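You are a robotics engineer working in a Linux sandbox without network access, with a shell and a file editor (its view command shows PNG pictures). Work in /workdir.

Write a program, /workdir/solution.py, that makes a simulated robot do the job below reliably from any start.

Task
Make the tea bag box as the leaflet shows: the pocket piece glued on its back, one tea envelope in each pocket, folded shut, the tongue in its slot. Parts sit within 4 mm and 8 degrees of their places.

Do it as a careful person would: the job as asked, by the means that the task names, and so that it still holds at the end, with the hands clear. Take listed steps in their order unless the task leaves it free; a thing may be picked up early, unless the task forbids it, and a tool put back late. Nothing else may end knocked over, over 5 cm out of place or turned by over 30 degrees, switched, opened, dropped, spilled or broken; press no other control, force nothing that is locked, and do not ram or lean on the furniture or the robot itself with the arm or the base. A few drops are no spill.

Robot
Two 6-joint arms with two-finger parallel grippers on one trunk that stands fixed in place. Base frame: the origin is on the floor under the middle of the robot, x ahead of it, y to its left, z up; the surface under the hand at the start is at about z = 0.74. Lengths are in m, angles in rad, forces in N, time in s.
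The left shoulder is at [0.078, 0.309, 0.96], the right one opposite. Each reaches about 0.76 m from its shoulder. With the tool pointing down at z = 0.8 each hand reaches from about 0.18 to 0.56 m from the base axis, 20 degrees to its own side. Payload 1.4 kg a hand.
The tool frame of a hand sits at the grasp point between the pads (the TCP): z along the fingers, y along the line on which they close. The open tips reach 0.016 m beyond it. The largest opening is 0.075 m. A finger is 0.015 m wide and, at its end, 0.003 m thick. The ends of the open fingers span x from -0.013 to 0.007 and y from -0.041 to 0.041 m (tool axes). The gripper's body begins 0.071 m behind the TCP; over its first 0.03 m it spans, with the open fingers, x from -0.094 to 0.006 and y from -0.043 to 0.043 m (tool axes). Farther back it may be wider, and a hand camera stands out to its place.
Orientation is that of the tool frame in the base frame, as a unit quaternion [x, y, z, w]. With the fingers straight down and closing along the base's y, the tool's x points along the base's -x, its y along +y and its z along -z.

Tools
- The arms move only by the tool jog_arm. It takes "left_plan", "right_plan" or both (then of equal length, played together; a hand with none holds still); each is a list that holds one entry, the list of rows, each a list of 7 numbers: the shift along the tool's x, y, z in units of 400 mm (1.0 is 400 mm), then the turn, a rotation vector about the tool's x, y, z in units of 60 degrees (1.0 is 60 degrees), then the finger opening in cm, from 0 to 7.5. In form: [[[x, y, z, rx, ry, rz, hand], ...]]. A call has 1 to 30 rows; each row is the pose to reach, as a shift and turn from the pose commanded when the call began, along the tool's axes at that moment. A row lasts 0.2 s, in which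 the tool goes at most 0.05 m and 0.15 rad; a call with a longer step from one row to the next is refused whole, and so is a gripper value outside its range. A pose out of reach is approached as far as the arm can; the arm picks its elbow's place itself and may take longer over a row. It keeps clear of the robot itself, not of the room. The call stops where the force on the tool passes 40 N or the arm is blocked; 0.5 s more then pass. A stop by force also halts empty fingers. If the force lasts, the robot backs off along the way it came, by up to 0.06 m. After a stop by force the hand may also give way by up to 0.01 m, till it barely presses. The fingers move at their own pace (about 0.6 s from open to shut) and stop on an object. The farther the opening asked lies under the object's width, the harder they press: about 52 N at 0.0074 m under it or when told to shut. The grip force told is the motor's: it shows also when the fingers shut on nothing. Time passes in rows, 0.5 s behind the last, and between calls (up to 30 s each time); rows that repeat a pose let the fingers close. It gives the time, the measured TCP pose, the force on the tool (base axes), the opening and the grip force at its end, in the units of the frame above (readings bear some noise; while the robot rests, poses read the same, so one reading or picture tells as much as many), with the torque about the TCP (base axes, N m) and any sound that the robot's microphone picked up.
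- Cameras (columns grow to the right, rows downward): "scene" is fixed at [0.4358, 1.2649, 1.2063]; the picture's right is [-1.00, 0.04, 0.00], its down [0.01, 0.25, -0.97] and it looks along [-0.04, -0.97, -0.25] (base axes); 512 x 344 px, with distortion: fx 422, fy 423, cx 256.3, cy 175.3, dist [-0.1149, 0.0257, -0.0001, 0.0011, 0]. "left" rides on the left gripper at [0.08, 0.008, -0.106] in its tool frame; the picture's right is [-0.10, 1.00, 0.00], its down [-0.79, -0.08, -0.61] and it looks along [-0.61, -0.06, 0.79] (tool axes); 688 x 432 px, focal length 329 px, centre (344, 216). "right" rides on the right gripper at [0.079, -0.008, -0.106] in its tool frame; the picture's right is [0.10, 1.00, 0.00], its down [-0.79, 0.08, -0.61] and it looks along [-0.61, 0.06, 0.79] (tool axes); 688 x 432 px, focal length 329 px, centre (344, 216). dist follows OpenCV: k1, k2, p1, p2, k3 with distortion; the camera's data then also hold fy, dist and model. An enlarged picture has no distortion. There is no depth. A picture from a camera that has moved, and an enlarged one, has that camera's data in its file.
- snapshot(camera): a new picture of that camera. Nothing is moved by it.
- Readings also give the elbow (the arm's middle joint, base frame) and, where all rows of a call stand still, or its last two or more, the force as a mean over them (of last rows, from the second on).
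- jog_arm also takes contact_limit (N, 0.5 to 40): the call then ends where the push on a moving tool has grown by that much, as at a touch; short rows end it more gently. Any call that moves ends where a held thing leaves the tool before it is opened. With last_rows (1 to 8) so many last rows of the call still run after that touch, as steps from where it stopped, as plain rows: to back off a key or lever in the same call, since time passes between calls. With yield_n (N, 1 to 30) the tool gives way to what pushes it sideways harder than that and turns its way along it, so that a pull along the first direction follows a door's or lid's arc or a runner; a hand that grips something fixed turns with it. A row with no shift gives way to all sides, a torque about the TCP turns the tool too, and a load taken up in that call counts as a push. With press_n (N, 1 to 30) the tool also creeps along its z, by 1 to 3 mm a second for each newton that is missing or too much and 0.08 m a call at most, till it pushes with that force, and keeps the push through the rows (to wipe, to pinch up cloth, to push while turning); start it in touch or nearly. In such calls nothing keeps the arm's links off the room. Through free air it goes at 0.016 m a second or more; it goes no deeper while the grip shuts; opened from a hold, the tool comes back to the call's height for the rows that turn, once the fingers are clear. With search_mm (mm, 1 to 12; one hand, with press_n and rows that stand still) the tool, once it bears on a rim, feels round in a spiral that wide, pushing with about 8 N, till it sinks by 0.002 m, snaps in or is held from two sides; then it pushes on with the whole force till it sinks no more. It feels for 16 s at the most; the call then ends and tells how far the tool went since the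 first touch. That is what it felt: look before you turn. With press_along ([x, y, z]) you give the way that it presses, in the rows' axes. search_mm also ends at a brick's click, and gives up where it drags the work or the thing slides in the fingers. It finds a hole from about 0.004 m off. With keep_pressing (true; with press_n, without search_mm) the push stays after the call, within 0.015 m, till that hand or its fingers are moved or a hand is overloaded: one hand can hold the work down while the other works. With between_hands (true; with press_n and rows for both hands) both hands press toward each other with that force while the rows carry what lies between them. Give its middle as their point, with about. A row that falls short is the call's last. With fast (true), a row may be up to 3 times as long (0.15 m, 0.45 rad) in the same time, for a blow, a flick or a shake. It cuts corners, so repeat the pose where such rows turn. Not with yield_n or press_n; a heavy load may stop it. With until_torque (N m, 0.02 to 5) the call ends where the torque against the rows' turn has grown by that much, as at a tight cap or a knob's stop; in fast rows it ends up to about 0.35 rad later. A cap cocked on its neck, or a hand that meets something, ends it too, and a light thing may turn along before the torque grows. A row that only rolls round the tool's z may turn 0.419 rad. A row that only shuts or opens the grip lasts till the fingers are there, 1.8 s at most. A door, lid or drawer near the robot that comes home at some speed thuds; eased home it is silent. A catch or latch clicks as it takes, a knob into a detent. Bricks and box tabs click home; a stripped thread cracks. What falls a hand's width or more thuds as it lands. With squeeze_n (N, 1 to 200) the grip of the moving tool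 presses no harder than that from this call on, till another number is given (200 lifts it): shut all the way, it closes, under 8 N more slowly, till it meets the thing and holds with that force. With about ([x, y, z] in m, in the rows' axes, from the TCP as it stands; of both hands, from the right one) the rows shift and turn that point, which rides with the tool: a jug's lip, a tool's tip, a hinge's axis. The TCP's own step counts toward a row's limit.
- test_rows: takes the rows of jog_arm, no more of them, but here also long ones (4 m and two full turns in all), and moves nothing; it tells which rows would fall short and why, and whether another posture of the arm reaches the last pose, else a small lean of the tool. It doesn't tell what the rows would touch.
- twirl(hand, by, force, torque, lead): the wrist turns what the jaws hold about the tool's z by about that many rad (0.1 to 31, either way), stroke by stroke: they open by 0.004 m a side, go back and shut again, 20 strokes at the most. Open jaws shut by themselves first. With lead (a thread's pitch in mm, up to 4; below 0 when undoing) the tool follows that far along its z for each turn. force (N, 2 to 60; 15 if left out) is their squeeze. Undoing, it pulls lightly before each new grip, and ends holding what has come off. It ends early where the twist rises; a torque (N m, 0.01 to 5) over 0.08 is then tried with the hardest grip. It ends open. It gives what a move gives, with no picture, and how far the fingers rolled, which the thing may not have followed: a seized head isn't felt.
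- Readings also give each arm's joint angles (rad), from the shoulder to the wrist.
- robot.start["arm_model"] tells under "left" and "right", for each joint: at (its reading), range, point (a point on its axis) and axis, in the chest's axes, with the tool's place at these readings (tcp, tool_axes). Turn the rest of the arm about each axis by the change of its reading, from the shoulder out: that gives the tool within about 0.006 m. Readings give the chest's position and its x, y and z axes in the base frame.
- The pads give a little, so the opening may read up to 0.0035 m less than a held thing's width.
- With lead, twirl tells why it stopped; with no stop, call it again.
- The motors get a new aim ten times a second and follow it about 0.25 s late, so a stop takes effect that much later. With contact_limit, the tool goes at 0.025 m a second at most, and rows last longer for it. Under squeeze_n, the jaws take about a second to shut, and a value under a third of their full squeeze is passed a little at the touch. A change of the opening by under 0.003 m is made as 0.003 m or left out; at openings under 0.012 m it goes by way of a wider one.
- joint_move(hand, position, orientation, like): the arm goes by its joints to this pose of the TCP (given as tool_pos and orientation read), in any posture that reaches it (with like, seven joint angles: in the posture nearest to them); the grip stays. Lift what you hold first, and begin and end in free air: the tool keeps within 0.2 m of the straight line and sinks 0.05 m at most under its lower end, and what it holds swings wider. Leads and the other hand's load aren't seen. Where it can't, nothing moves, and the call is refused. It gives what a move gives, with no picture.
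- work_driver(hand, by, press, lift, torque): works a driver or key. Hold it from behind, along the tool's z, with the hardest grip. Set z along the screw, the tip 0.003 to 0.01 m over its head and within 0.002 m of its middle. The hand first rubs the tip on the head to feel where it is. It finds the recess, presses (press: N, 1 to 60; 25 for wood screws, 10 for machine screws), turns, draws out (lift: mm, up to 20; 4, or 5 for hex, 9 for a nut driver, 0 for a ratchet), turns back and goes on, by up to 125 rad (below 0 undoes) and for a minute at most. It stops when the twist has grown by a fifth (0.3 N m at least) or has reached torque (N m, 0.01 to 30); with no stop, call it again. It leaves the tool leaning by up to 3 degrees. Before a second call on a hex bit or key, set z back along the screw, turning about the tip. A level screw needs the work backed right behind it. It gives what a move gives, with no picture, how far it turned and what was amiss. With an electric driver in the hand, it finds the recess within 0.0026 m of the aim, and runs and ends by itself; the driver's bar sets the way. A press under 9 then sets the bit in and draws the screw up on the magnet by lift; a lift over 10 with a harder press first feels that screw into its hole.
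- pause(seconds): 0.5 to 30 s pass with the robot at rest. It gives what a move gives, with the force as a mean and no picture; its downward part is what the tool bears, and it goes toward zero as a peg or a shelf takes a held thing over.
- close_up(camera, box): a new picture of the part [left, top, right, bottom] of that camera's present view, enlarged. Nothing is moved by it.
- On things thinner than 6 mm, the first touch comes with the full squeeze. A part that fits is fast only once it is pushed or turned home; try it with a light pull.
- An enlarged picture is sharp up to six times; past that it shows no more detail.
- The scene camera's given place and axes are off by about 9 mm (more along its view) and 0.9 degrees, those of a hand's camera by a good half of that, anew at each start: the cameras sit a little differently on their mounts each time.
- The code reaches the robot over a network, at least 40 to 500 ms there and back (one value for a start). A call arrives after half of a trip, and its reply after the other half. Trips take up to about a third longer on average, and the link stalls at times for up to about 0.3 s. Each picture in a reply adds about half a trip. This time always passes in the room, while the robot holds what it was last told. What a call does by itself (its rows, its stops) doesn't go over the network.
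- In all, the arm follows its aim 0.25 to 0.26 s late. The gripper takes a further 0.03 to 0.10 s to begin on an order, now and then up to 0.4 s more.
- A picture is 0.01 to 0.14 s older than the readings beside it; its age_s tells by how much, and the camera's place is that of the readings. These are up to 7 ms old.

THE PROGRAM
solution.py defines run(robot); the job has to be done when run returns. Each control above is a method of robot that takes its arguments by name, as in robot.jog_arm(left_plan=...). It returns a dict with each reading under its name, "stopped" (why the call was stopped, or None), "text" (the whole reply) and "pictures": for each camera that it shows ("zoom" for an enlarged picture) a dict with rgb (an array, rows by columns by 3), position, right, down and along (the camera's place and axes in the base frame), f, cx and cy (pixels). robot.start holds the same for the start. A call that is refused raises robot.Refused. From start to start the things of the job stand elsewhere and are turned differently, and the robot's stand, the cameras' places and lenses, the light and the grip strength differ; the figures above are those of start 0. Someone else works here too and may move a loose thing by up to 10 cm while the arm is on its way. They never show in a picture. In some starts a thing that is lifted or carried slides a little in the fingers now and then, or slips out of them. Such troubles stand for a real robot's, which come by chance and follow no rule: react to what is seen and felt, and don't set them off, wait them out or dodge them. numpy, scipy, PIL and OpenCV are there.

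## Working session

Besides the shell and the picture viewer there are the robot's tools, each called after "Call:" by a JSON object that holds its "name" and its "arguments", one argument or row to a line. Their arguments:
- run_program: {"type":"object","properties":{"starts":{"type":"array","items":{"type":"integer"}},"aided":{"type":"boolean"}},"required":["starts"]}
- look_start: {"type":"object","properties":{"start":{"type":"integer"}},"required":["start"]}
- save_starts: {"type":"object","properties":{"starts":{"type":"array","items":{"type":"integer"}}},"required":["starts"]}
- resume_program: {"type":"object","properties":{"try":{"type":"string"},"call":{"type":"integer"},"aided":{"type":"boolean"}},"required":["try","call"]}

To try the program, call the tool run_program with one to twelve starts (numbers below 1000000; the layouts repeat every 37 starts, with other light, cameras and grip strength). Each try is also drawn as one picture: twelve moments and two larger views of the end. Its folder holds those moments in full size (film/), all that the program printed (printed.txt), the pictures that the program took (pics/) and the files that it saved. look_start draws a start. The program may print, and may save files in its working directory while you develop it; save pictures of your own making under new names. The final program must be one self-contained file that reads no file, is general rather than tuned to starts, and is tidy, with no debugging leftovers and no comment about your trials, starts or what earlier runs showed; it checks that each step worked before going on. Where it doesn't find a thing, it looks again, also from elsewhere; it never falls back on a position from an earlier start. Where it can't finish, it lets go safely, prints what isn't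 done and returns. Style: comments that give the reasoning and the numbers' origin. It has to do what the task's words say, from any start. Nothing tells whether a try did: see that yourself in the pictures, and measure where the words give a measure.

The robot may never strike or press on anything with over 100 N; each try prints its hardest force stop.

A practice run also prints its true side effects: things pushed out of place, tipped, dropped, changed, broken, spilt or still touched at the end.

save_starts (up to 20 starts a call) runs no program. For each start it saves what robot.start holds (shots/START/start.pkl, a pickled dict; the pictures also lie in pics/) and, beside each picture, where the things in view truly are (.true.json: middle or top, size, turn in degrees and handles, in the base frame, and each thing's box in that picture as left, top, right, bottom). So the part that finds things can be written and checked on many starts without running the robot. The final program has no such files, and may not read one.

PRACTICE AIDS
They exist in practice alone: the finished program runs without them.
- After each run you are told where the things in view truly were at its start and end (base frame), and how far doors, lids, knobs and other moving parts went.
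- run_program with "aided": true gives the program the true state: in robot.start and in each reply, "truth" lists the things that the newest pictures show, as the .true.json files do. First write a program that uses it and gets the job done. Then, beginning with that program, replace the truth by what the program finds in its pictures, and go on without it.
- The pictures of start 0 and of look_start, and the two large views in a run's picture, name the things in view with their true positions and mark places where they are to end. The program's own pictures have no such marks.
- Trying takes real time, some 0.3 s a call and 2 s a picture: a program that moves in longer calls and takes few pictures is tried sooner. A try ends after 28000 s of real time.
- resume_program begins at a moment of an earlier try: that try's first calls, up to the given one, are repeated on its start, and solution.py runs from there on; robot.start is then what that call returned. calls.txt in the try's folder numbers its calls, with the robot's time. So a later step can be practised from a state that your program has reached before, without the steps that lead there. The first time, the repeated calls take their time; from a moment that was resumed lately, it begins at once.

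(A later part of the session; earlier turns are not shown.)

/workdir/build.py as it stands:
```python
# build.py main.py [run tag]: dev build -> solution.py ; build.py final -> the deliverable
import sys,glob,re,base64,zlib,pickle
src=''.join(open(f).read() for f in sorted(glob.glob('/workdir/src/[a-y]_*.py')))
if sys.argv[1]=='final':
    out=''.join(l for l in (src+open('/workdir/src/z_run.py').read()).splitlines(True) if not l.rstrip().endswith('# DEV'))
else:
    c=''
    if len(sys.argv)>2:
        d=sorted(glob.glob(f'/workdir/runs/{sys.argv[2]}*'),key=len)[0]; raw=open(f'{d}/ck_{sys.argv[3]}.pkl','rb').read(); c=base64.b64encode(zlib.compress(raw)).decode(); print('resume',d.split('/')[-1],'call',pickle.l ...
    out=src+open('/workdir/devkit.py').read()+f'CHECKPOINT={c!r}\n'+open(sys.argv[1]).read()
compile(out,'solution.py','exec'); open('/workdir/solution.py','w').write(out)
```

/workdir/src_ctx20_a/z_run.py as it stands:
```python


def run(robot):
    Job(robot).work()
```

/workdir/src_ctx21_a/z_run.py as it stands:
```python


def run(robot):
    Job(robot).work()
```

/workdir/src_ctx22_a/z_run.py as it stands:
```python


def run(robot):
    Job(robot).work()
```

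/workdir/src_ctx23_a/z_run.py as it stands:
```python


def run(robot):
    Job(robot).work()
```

Call:
{"name": "run_program", "arguments": {
  "starts": [31,32,33,116]
}}

```text
start 31: the program ran to its end; ended at 1288 s after 1100 calls; force stops 0; side effects: none; picture: runs/136_start31/film.png
truly, at the start (base frame, m): tea bag box middle [0.456, 0.039, 0.741], turned 115.0 degrees; pleated pocket piece middle [0.395, 0.263, 0.792], turned -100.0 degrees; tea envelope middle [0.567, -0.239, 0.782], turned -86.0 degrees; tea envelope middle [0.387, -0.251, 0.782], turned -86.0 degrees; tea envelope middle [0.477, -0.245, 0.782], turned -86.0 degrees; tea bag box flap middle [0.365, -0.004, 0.741], turned to 0.0 degrees (shut 90.0, open 0.0); tea bag box tongue middle [0.348, -0.012, 0.741], turned to 0.0 degrees (shut 90.0, open 0.0); tea bag box top middle [0.397, 0.011, 0.741], turned to 0.0 degrees (shut 90.0, open 0.0); sachet board middle [0.477, -0.245, 0.753], turned -86.0 degrees; craft glue middle [0.536, 0.239, 0.814], turned -100.0 degrees; glue board middle [0.452, 0.253, 0.765], turned -100.0 degrees; tea bag box bottom middle [0.515, 0.067, 0.741], turned to 0.0 degrees (shut 90.0, open 0.0); tea bag box front middle [0.573, 0.094, 0.741], turned to 0.0 degrees (shut 90.0, open 0.0)
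truly, at the end (base frame, m): tea bag box middle [0.369, 0.013, 0.741], turned -169.0 degrees; pleated pocket piece middle [0.369, 0.013, 0.759], turned -169.0 degrees; tea envelope middle [0.366, 0.022, 0.763], turned -169.0 degrees; glue board middle [0.452, 0.253, 0.765], turned -100.0 degrees; sachet board middle [0.477, -0.245, 0.753], turned -86.0 degrees; craft glue middle [0.536, 0.239, 0.814], turned -100.0 degrees; tea bag box bottom middle [0.36, 0.058, 0.76], turned to 91.7 degrees (shut 90.0, open 0.0); tea bag box top middle [0.378, -0.032, 0.761], turned to 88.7 degrees (shut 90.0, open 0.0); tea bag box flap middle [0.375, -0.018, 0.78], turned to 93.6 degrees (shut 90.0, open 0.0); tea bag box front middle [0.369, 0.014, 0.778], turned to 89.1 degrees (shut 90.0, open 0.0); tea bag box tongue middle [0.372, -0.004, 0.775], turned to 91.1 degrees (shut 90.0, open 0.0)
truly, parts that move: tea bag box flap turns from 90 (shut) to 0 (open) degrees: 0 at the start, -2.4 to 93.6 on the way, 93.6 at the end; tea bag box tongue turns from 90 (shut) to 0 (open) degrees: 0 at the start, 0 to 160.2 on the way, 91.1 at the end; tea bag box top turns from 90 (shut) to 0 (open) degrees: 0 at the start, 0 to 91.2 on the way, 88.7 at the end; tea bag box bottom turns from 90 (shut) to 0 (open) degrees: 0 at the start, 0 to 91.8 on the way, 91.7 at the end; tea bag box front turns from 90 (shut) to 0 (open) degrees: 0 at the start, 0 to 90.7 on the way, 89.1 at the end
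The box is made.

start 32: the program ran to its end; ended at 1333 s after 1110 calls; force stops 0; side effects: none; picture: runs/136_start32/film.png
truly, at the start (base frame, m): tea bag box middle [0.304, -0.045, 0.741], turned -3.0 degrees; pleated pocket piece middle [0.304, 0.307, 0.792], turned -95.0 degrees; tea envelope middle [0.411, -0.275, 0.782], turned -85.0 degrees; tea envelope middle [0.232, -0.289, 0.782], turned -85.0 degrees; tea envelope middle [0.322, -0.282, 0.782], turned -85.0 degrees; tea bag box top middle [0.307, 0.021, 0.741], turned to -0.0 degrees (shut 90.0, open 0.0); tea bag box flap middle [0.309, 0.055, 0.741], turned to 0.0 degrees (shut 90.0, open 0.0); tea bag box tongue middle [0.31, 0.075, 0.741], turned to 0.0 degrees (shut 90.0, open 0.0); tea bag box bottom middle [0.3, -0.11, 0.741], turned to -0.1 degrees (shut 90.0, open 0.0); sachet board middle [0.322, -0.282, 0.753], turned -85.0 degrees; tea bag box front middle [0.297, -0.173, 0.741], turned to 0.0 degrees (shut 90.0, open 0.0); craft glue middle [0.447, 0.295, 0.814], turned -95.0 degrees; glue board middle [0.362, 0.302, 0.765], turned -95.0 degrees; leaflet middle [0.638, -0.018, 0.873], turned -85.0 degrees
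truly, at the end (base frame, m): tea bag box middle [0.336, 0.037, 0.741], turned -171.0 degrees; pleated pocket piece middle [0.335, 0.037, 0.759], turned -171.0 degrees; tea envelope middle [0.336, 0.047, 0.754], turned -171.0 degrees; tea envelope middle [0.334, 0.046, 0.763], turned -171.0 degrees; craft glue middle [0.447, 0.294, 0.814], turned -96.0 degrees; sachet board middle [0.322, -0.282, 0.753], turned -85.0 degrees; glue board middle [0.362, 0.302, 0.765], turned -95.0 degrees; tea towel middle [0.526, 0.517, 0.761], its own corners [[0.407, 0.588, 0.747], [0.407, 0.432, 0.759], [0.643, 0.446, 0.747], [0.643, 0.587, 0.747]], 32% lying open; linen tray middle [0.525, 0.515, 0.76], turned -90.0 degrees; tea bag box bottom middle [0.329, 0.082, 0.76], turned to 90.9 degrees (shut 90.0, open 0.0); tea bag box front middle [0.335, 0.038, 0.778], turned to 89.8 degrees (shut 90.0, open 0.0); tea bag box tongue middle [0.338, 0.022, 0.775], turned to 96.6 degrees (shut 90.0, open 0.0); tea bag box flap middle [0.34, 0.007, 0.78], turned to 90.2 degrees (shut 90.0, open 0.0); tea bag box top middle [0.342, -0.008, 0.761], turned to 91.6 degrees (shut 90.0, open 0.0)
truly, parts that move: tea bag box top turns from 90 (shut) to 0 (open) degrees: -0 at the start, -0 to 91.9 on the way, 91.6 at the end; tea bag box flap turns from 90 (shut) to 0 (open) degrees: 0 at the start, -1 to 90.2 on the way, 90.2 at the end; tea bag box tongue turns from 90 (shut) to 0 (open) degrees: 0 at the start, 0 to 170.1 on the way, 96.6 at the end; tea bag box bottom turns from 90 (shut) to 0 (open) degrees: -0.1 at the start, -0.7 to 91.1 on the way, 90.9 at the end; tea bag box front turns from 90 (shut) to 0 (open) degrees: 0 at the start, -0.1 to 90.5 on the way, 89.8 at the end
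The box is made.

start 33: the program ran to its end; ended at 1273 s after 1130 calls; force stops 0; side effects: none; picture: runs/136_start33/film.png
truly, at the start (base frame, m): tea bag box middle [0.417, 0.05, 0.741], turned 156.0 degrees; pleated pocket piece middle [0.337, 0.365, 0.792], turned -117.0 degrees; tea envelope middle [0.487, -0.163, 0.782], turned -97.0 degrees; tea envelope middle [0.308, -0.142, 0.782], turned -97.0 degrees; tea envelope middle [0.397, -0.152, 0.782], turned -97.0 degrees; sachet board middle [0.397, -0.152, 0.753], turned -97.0 degrees; tea bag box tongue middle [0.367, -0.06, 0.741], turned to 0.0 degrees (shut 90.0, open 0.0); tea bag box flap middle [0.375, -0.042, 0.741], turned to 0.0 degrees (shut 90.0, open 0.0); tea bag box top middle [0.39, -0.01, 0.741], turned to 0.0 degrees (shut 90.0, open 0.0); tea bag box bottom middle [0.444, 0.109, 0.741], turned to 0.0 degrees (shut 90.0, open 0.0); craft glue middle [0.464, 0.299, 0.814], turned -117.0 degrees; tea bag box front middle [0.47, 0.167, 0.741], turned to 0.0 degrees (shut 90.0, open 0.0); glue board middle [0.388, 0.338, 0.765], turned -117.0 degrees
truly, at the end (base frame, m): tea bag box middle [0.366, 0.106, 0.741], turned 18.0 degrees; pleated pocket piece middle [0.367, 0.106, 0.759], turned 18.0 degrees; tea envelope middle [0.369, 0.098, 0.763], turned 18.0 degrees; craft glue middle [0.463, 0.3, 0.814], turned -117.0 degrees; glue board middle [0.388, 0.338, 0.765], turned -117.0 degrees; tea bag box flap middle [0.357, 0.135, 0.78], turned to 90.4 degrees (shut 90.0, open 0.0); tea bag box top middle [0.352, 0.149, 0.761], turned to 91.1 degrees (shut 90.0, open 0.0); sachet board middle [0.397, -0.152, 0.753], turned -97.0 degrees; tea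 bag box tongue middle [0.361, 0.121, 0.776], turned to 91.6 degrees (shut 90.0, open 0.0); tea bag box front middle [0.366, 0.105, 0.778], turned to 89.5 degrees (shut 90.0, open 0.0); tea bag box bottom middle [0.38, 0.062, 0.76], turned to 91.3 degrees (shut 90.0, open 0.0); tea towel middle [0.576, 0.617, 0.761], its own corners [[0.457, 0.688, 0.747], [0.457, 0.532, 0.759], [0.693, 0.546, 0.747], [0.693, 0.687, 0.747]], 32% lying open; linen tray middle [0.575, 0.615, 0.76], turned -90.0 degrees
truly, parts that move: tea bag box tongue turns from 90 (shut) to 0 (open) degrees: 0 at the start, 0 to 169.8 on the way, 91.6 at the end; tea bag box flap turns from 90 (shut) to 0 (open) degrees: 0 at the start, -0.6 to 90.4 on the way, 90.4 at the end; tea bag box top turns from 90 (shut) to 0 (open) degrees: 0 at the start, 0 to 91.6 on the way, 91.1 at the end; tea bag box bottom turns from 90 (shut) to 0 (open) degrees: 0 at the start, 0 to 91.4 on the way, 91.3 at the end; tea bag box front turns from 90 (shut) to 0 (open) degrees: 0 at the start, 0 to 90 on the way, 89.5 at the end
Trying to slide the envelopes home: the purple envelope has not slid home.
The box is made.

start 116: the program ran to its end; ended at 1716 s after 1353 calls; force stops 0; side effects: none; picture: runs/136_start116/film.png
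truly, at the start (base frame, m): tea bag box middle [0.425, 0.023, 0.741], turned -64.0 degrees; pleated pocket piece middle [0.398, 0.274, 0.792], turned -96.0 degrees; tea envelope middle [0.514, -0.204, 0.782], turned -80.0 degrees; tea envelope middle [0.337, -0.236, 0.782], turned -80.0 degrees; tea envelope middle [0.426, -0.22, 0.782], turned -80.0 degrees; tea bag box bottom middle [0.367, -0.006, 0.741], turned to 0.0 degrees (shut 90.0, open 0.0); tea bag box front middle [0.31, -0.033, 0.741], turned to 0.0 degrees (shut 90.0, open 0.0); sachet board middle [0.426, -0.22, 0.753], turned -80.0 degrees; tea bag box top middle [0.485, 0.052, 0.741], turned to 0.0 degrees (shut 90.0, open 0.0); tea bag box flap middle [0.516, 0.067, 0.741], turned to 0.0 degrees (shut 90.0, open 0.0); craft glue middle [0.54, 0.259, 0.814], turned -96.0 degrees; tea bag box tongue middle [0.533, 0.076, 0.741], turned to 0.0 degrees (shut 90.0, open 0.0); glue board middle [0.456, 0.268, 0.765], turned -96.0 degrees; leaflet middle [0.702, -0.046, 0.873], turned -91.0 degrees
truly, at the end (base frame, m): tea bag box middle [0.303, 0.033, 0.741], turned 180.0 degrees; pleated pocket piece middle [0.304, 0.033, 0.759], turned 180.0 degrees; tea envelope middle [0.304, 0.042, 0.763], turned 180.0 degrees; sachet board middle [0.425, -0.22, 0.753], turned -80.0 degrees; glue board middle [0.456, 0.265, 0.765], turned -95.0 degrees; craft glue middle [0.54, 0.258, 0.814], turned -95.0 degrees; tea bag box bottom middle [0.304, 0.079, 0.76], turned to 90.7 degrees (shut 90.0, open 0.0); tea bag box front middle [0.303, 0.034, 0.778], turned to 90.0 degrees (shut 90.0, open 0.0); tea bag box tongue middle [0.303, 0.017, 0.775], turned to 94.2 degrees (shut 90.0, open 0.0); tea bag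 box flap middle [0.303, 0.003, 0.78], turned to 90.6 degrees (shut 90.0, open 0.0); tea bag box top middle [0.303, -0.013, 0.761], turned to 91.7 degrees (shut 90.0, open 0.0)
truly, parts that move: tea bag box bottom turns from 90 (shut) to 0 (open) degrees: 0 at the start, -9.4 to 90.8 on the way, 90.7 at the end; tea bag box front turns from 90 (shut) to 0 (open) degrees: 0 at the start, -3.4 to 90.1 on the way, 90 at the end; tea bag box top turns from 90 (shut) to 0 (open) degrees: 0 at the start, 0 to 92.1 on the way, 91.7 at the end; tea bag box flap turns from 90 (shut) to 0 (open) degrees: 0 at the start, -1 to 90.6 on the way, 90.6 at the end; tea bag box tongue turns from 90 (shut) to 0 (open) degrees: 0 at the start, 0 to 169.4 on the way, 94.2 at the end
Trying to slide the envelopes home: the purple envelope has not slid home.
Trying to slide the envelopes home: the box is not where it was.
Trying to slide the envelopes home: the box has been moved.
The box is made.
```

```bash
cd /workdir; for r in runs/136_*; do echo -n "$(basename $r): "; grep -E " pinch " $r/out.txt | awk '{printf " %.2f>%.1f/%.1f", $4,$5,$6; if ($6>3.5) printf " |"}'; echo; grep -E "slid \[|holding|TROUBLE|CRASH|crack| tail purple" $r/out.txt | cut -c1-150; done; python3 build.py final; cp solution.py final_v3.py; grep -c -E "DEV|DEBUG|note\(\"" solution.py
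```

```text
136_start116:  68.50>68.6/2.7 68.15>67.8/9.7 | 68.50>68.6/3.0 68.15>67.5/10.1 | 68.50>68.9/1.3 68.15>68.3/3.3 67.80>67.5/10.7 | 68.50>66.2/42.4 | 68.50>68.6/0.1 68.15>68.6/0.6 67.80>67.5/0.1 67.45>67.5/0.0 67.10>67.5/0.0 66.75>66.7/0.2 66.40>66.7/0.5 66.05>66.2/2.4 65.70>65.9/13.6 |
#763 t1001   tail purple [0.33 0.29 0.57 1. 1. 1. 1. ] 
#763 t1001 TROUBLE slide the envelopes home the purple envelope has not slid home  ['    step()', '    ~~~~^^', '  File "solution.py", line 2201, in s
#781 t1046 TROUBLE slide the envelopes home the box is not where it was  ['    if self.sight(self.look(arm), name) < 0.01:', '       ~~~~~~~~~~^^^^^^^
#806 t1093 TROUBLE slide the envelopes home the box has been moved  ['  File "solution.py", line 1428, in take', '    grip = self.approach(arm, name, 
#894 t1222   tail purple [1. 1. 0. 0. 0. 0. 0.] 
#909 t1239   holding right [1.84 0.17 0.09] [-0.4 -1.9 6.4]
#960 t1293   holding left [-5.67 1.24 -3.37] [1.2 1.6 6.7]
#967 t1301   slid [0. 0. 0.]
#1019 t1357   slid [-0.9 1.24 0.25]
#1072 t1413   slid [-1.08 1.32 0.02]
#1131 t1474   slid [-1.52 1.72 -0.45]
#1180 t1526   slid [-1.64 2.18 -0.87]
#1235 t1583   slid [-1.43 1.71 0.2 ]
#1261 t1612   slid [-1.86 1.22 -0.06]
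136_start31:  68.50>68.5/3.1 68.15>68.5/2.9 67.80>67.3/10.6 | 68.50>68.5/2.6 68.15>68.5/3.2 67.80>67.3/10.8 | 68.50>68.5/1.9 68.15>68.5/2.7 67.80>67.3/10.8 | 68.50>68.5/2.9 68.15>68.5/2.6 67.80>67.3/10.1 |
#777 t952   tail purple [1. 1. 0.14 0. 0. 0. 0. ] 
#793 t968   holding right [ 1.16 1.41 -1.41] [ 1.9 -2.1 5.8]
#845 t1021   holding left [-3.5 1.16 -1.13] [-1.1 2.7 7.4]
#852 t1029   slid [0. 0. 0.]
#912 t1090   slid [-1.28 -0.26 -0.35]
#973 t1152   slid [-1.28 -0.69 -0.03]
#999 t1179   slid [-2.75 -1.82 0.65]
136_start32:  68.50>68.6/2.8 68.15>68.6/2.7 67.80>67.5/11.1 | 68.50>68.6/3.1 68.15>67.5/10.2 | 68.50>68.9/1.1 68.15>68.3/3.6 | 68.50>68.6/2.6 68.15>67.5/10.6 | 68.50>68.9/1.8 68.15>68.6/3.0 67.80>67.5/10.7 |
#840 t1051   tail purple [1. 1. 0.24 0. 0. 0. 0. ] 
#858 t1070   holding right [ 1. 0.76 -1.92] [-0.8 -4.1 7.7]
#907 t1120   holding left [-3.72 1.49 -2.41] [-0.9 1.8 7.1]
#915 t1128   slid [0. 0. 0.]
#974 t1190   slid [-0.6 0.51 0.12]
#998 t1215   slid [-1.76 -0.65 0.3 ]
136_start33:  68.50>68.5/3.2 68.15>68.5/2.8 67.80>67.3/10.3 | 68.50>68.5/2.4 68.15>68.5/2.9 67.80>67.3/10.5 | 68.50>68.5/2.8 68.15>67.7/9.2 | 68.50>68.9/1.0 68.15>68.3/4.1 | 68.50>68.5/3.1 68.15>67.7/9.5 | 68.50>68.5/3.3 68.15>67.7/9.4 | 68.50>68.9/1.7 68.15>68.3/3.4 67.80>67.5/9.5 |
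#773 t902   tail purple [0. 0. 0. 0. 0.52 1. 1. ] 
#773 t902 TROUBLE slide the envelopes home the purple envelope has not slid home  ['    step()', '    ~~~~^^', '  File "solution.py", line 2201, in se
#871 t1031   tail purple [1. 1. 1. 0. 0. 0. 0.] 
#893 t1052   holding left [ 1.4 0.11 -2.08] [-1.7 2. 6.9]
#940 t1096   holding right [-1.17 -0.42 -1.16] [ 0.8 -3. 7.7]
#947 t1103   slid [0. 0. 0.]
#1003 t1154   slid [-1.21 -1.6 0.07]
#1028 t1178   slid [-2.34 -0.44 0.61]
0
```

```bash
cd /workdir; grep -B7 -A12 "66.2" runs/136_start116/out.txt | grep -A14 -B7 " 42\.4" | cut -c1-170 | head -30; grep " pinch " runs/136_start116/out.txt | cut -c1-70 | head -9; sed -n '/    def take_box_to/,/    def set_down/p' src/i_box.py | head -60
```

```text
--
#723 t921 == checkpoint s7
#723 t921   places 1.2179
#723 t921   places 1.0
#723 t921   box [('left', 5)] ([301.2  38.2 741.5] mm, [ 0.   0.  90.1] deg)
#724 t934   ease take the box 3.7476
#728 t940   sight box 0.9925 ([356.8  42.5 742.2] mm, [ 0.   0.4 67.3] deg) [-0.94 3. -0.66]
#737 t949   sight box 0.9783 ([357.2  42.4 742.2] mm, [ 0.1  0.3 67.5] deg) [ 0.36 -0.11 -0. ]
#745 t959   pinch 68.5 66.2 42.4 [ 1.4 -2.5 0.9]
#749 t963   held box 0.8271 ([-15.   -0.2  24.2] mm, [179.   -0.1  16.4] deg) [ 1.55 -0.23 6.28] [-0.49 4.57 -0.03]
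#752 t970   tipped  [ 0.6 -0.1 1.1]
#758 t982   sight box 0.9294 ([303.   51.3 740.3] mm, [-0.   1.  90.6] deg) [ 1.78 13.1 -1.19]
#758 t982   places 1.2179
#763 t1001   sight box 0.6657 ([304.4  49.9 742.2] mm, [ 0.2 -0.7 90.8] deg) [ 1.42 -1.43 1.87]
#763 t1001   creases 0.6792 ([304.4  50.2 742.4] mm, [ 0.2 -0.8 91. ] deg) [24.06 3.24 11.18 2.65 -0.71] 
#763 t1001   tail green [0. 0. 0. 0. 0. 0. 0.] 
#763 t1001   tail yellow [0. 0. 0. 0. 0. 0. 0.] 
#763 t1001   tail purple [0.33 0.29 0.57 1. 1. 1. 1. ] 
#763 t1001 TROUBLE slide the envelopes home the purple envelope has not slid home  ['    step()', '    ~~~~^^', '  File "solution.py", line 2201, in seat_envelopes', '   
#770 t1013   ease look at the box 3.2909
#774 t1020   folded 0 0.7665 ([305.2  50.9 741.6] mm, [ 0.3 -0.9 91.1] deg) [40.53 64.58 10.15 2.65 -0.71] 
#774 t1020   folded 0 0.8304 ([305.2  51.1 741.3] mm, [ 0.4 -0.9 91.1] deg) [20.45 81.25 10.62 2. -0.71] 
#774 t1020   folded 0 0.7849 ([305.2  51.1 741.4] mm, [ 0.6 -1.  91.2] deg) [33.55 70.49 10.2 2. -0.71] 
#149 t225   pinch 68.5 68.6 2.7 [ 0. 0.4 -1.3]
#153 t230   pinch 68.15 67.8 9.7 [ 1.4 -0.8 0.1]
#303 t412   pinch 68.5 68.6 3.0 [1.3 0.9 3.2]
#307 t417   pinch 68.15 67.5 10.1 [-0.3 0.4 3. ]
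#373 t492   pinch 68.5 68.9 1.3 [-1.7 1.7 0.8]
#377 t497   pinch 68.15 68.3 3.3 [ 1.3 -0.5 0.7]
#381 t501   pinch 67.8 67.5 10.7 [ 0.7 -0.4 0.7]
#745 t959   pinch 68.5 66.2 42.4 [ 1.4 -2.5 0.9]
#850 t1158   pinch 68.5 68.6 0.1 [0.4 0.5 0.1]
    def take_box_to(self, ways, regrip=True):
        """Take the box and stand it at the first pose of the first of these ways (lists of poses)
        that a hand can follow; if need be, it is put down and taken anew. Returns that way."""
        now = self.holds([self.where["box"]], least=0.8) or self.holds([self.where["box"]], least=0.2)
        if not now:
            raise Trouble("the box is out of reach")
        way, holds = next(((w, h) for w in ways for h in [self.holds(w, now)] if h), (None, None))
        if way is None:
            later = list({hold for w in ways[:60] for hold in self.holds(w)})
            if not later or not regrip:
                raise Trouble("there is no place for the box")
            self.set_down(self.take_box_to([[p] for p in self.places() if self.holds([p], later, 1)], False)[0])
            return self.take_box_to(ways, False)
        arm, grip = self.arms[holds[0][0]], TOP_GRIPS[holds[0][1]]
        note("  box", holds, way[0])  # DEV
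        self.park(self.room.other(arm))
        self.take(arm, "box", [grip])
        if self.angles[TOP] < 5:
            self.check_bond(arm)
        self.carry_box(way[0])
        return way

    def check_bond(self, arm):
        """When the piece is first lifted, the blank has to come up with it."""
        held, lying = self.held["box"][1], self.taken_from
        view = self.look(arm).without(PIECE, held @ PIECE.points, arm.mount())
        stays, comes = (locate([view], BLANK, "card", pose, UNMOVED)[1] for pose in (lying, arm.pose @ held))
        note("  bond", stays, comes)  # DEV
        if stays > max(comes + 0.1, 0.7):
            self.glued, self.dabbed, self.held["piece"] = False, {}, self.held.pop("box")
            arm.load = held @ dotted(PIECE.points)
            self.put("box", lying)
            raise Trouble("the glue has not held")

    def carry_box(self, pose):
        arm = self.arms[self.held["box"][0]]
        self.room.travel(arm, self.tool_for("box", pose.shifted(Z * 0.02)), step=0.02)
        self.check_held("box")
        arm.creep(self.tool_for("box", pose.shifted(Z * 0.001)), step=0.01)

    def set_down(self, pose):
```

```bash
cd /workdir; cmp solution.py final_v3.py && echo same
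```

```text
same
```

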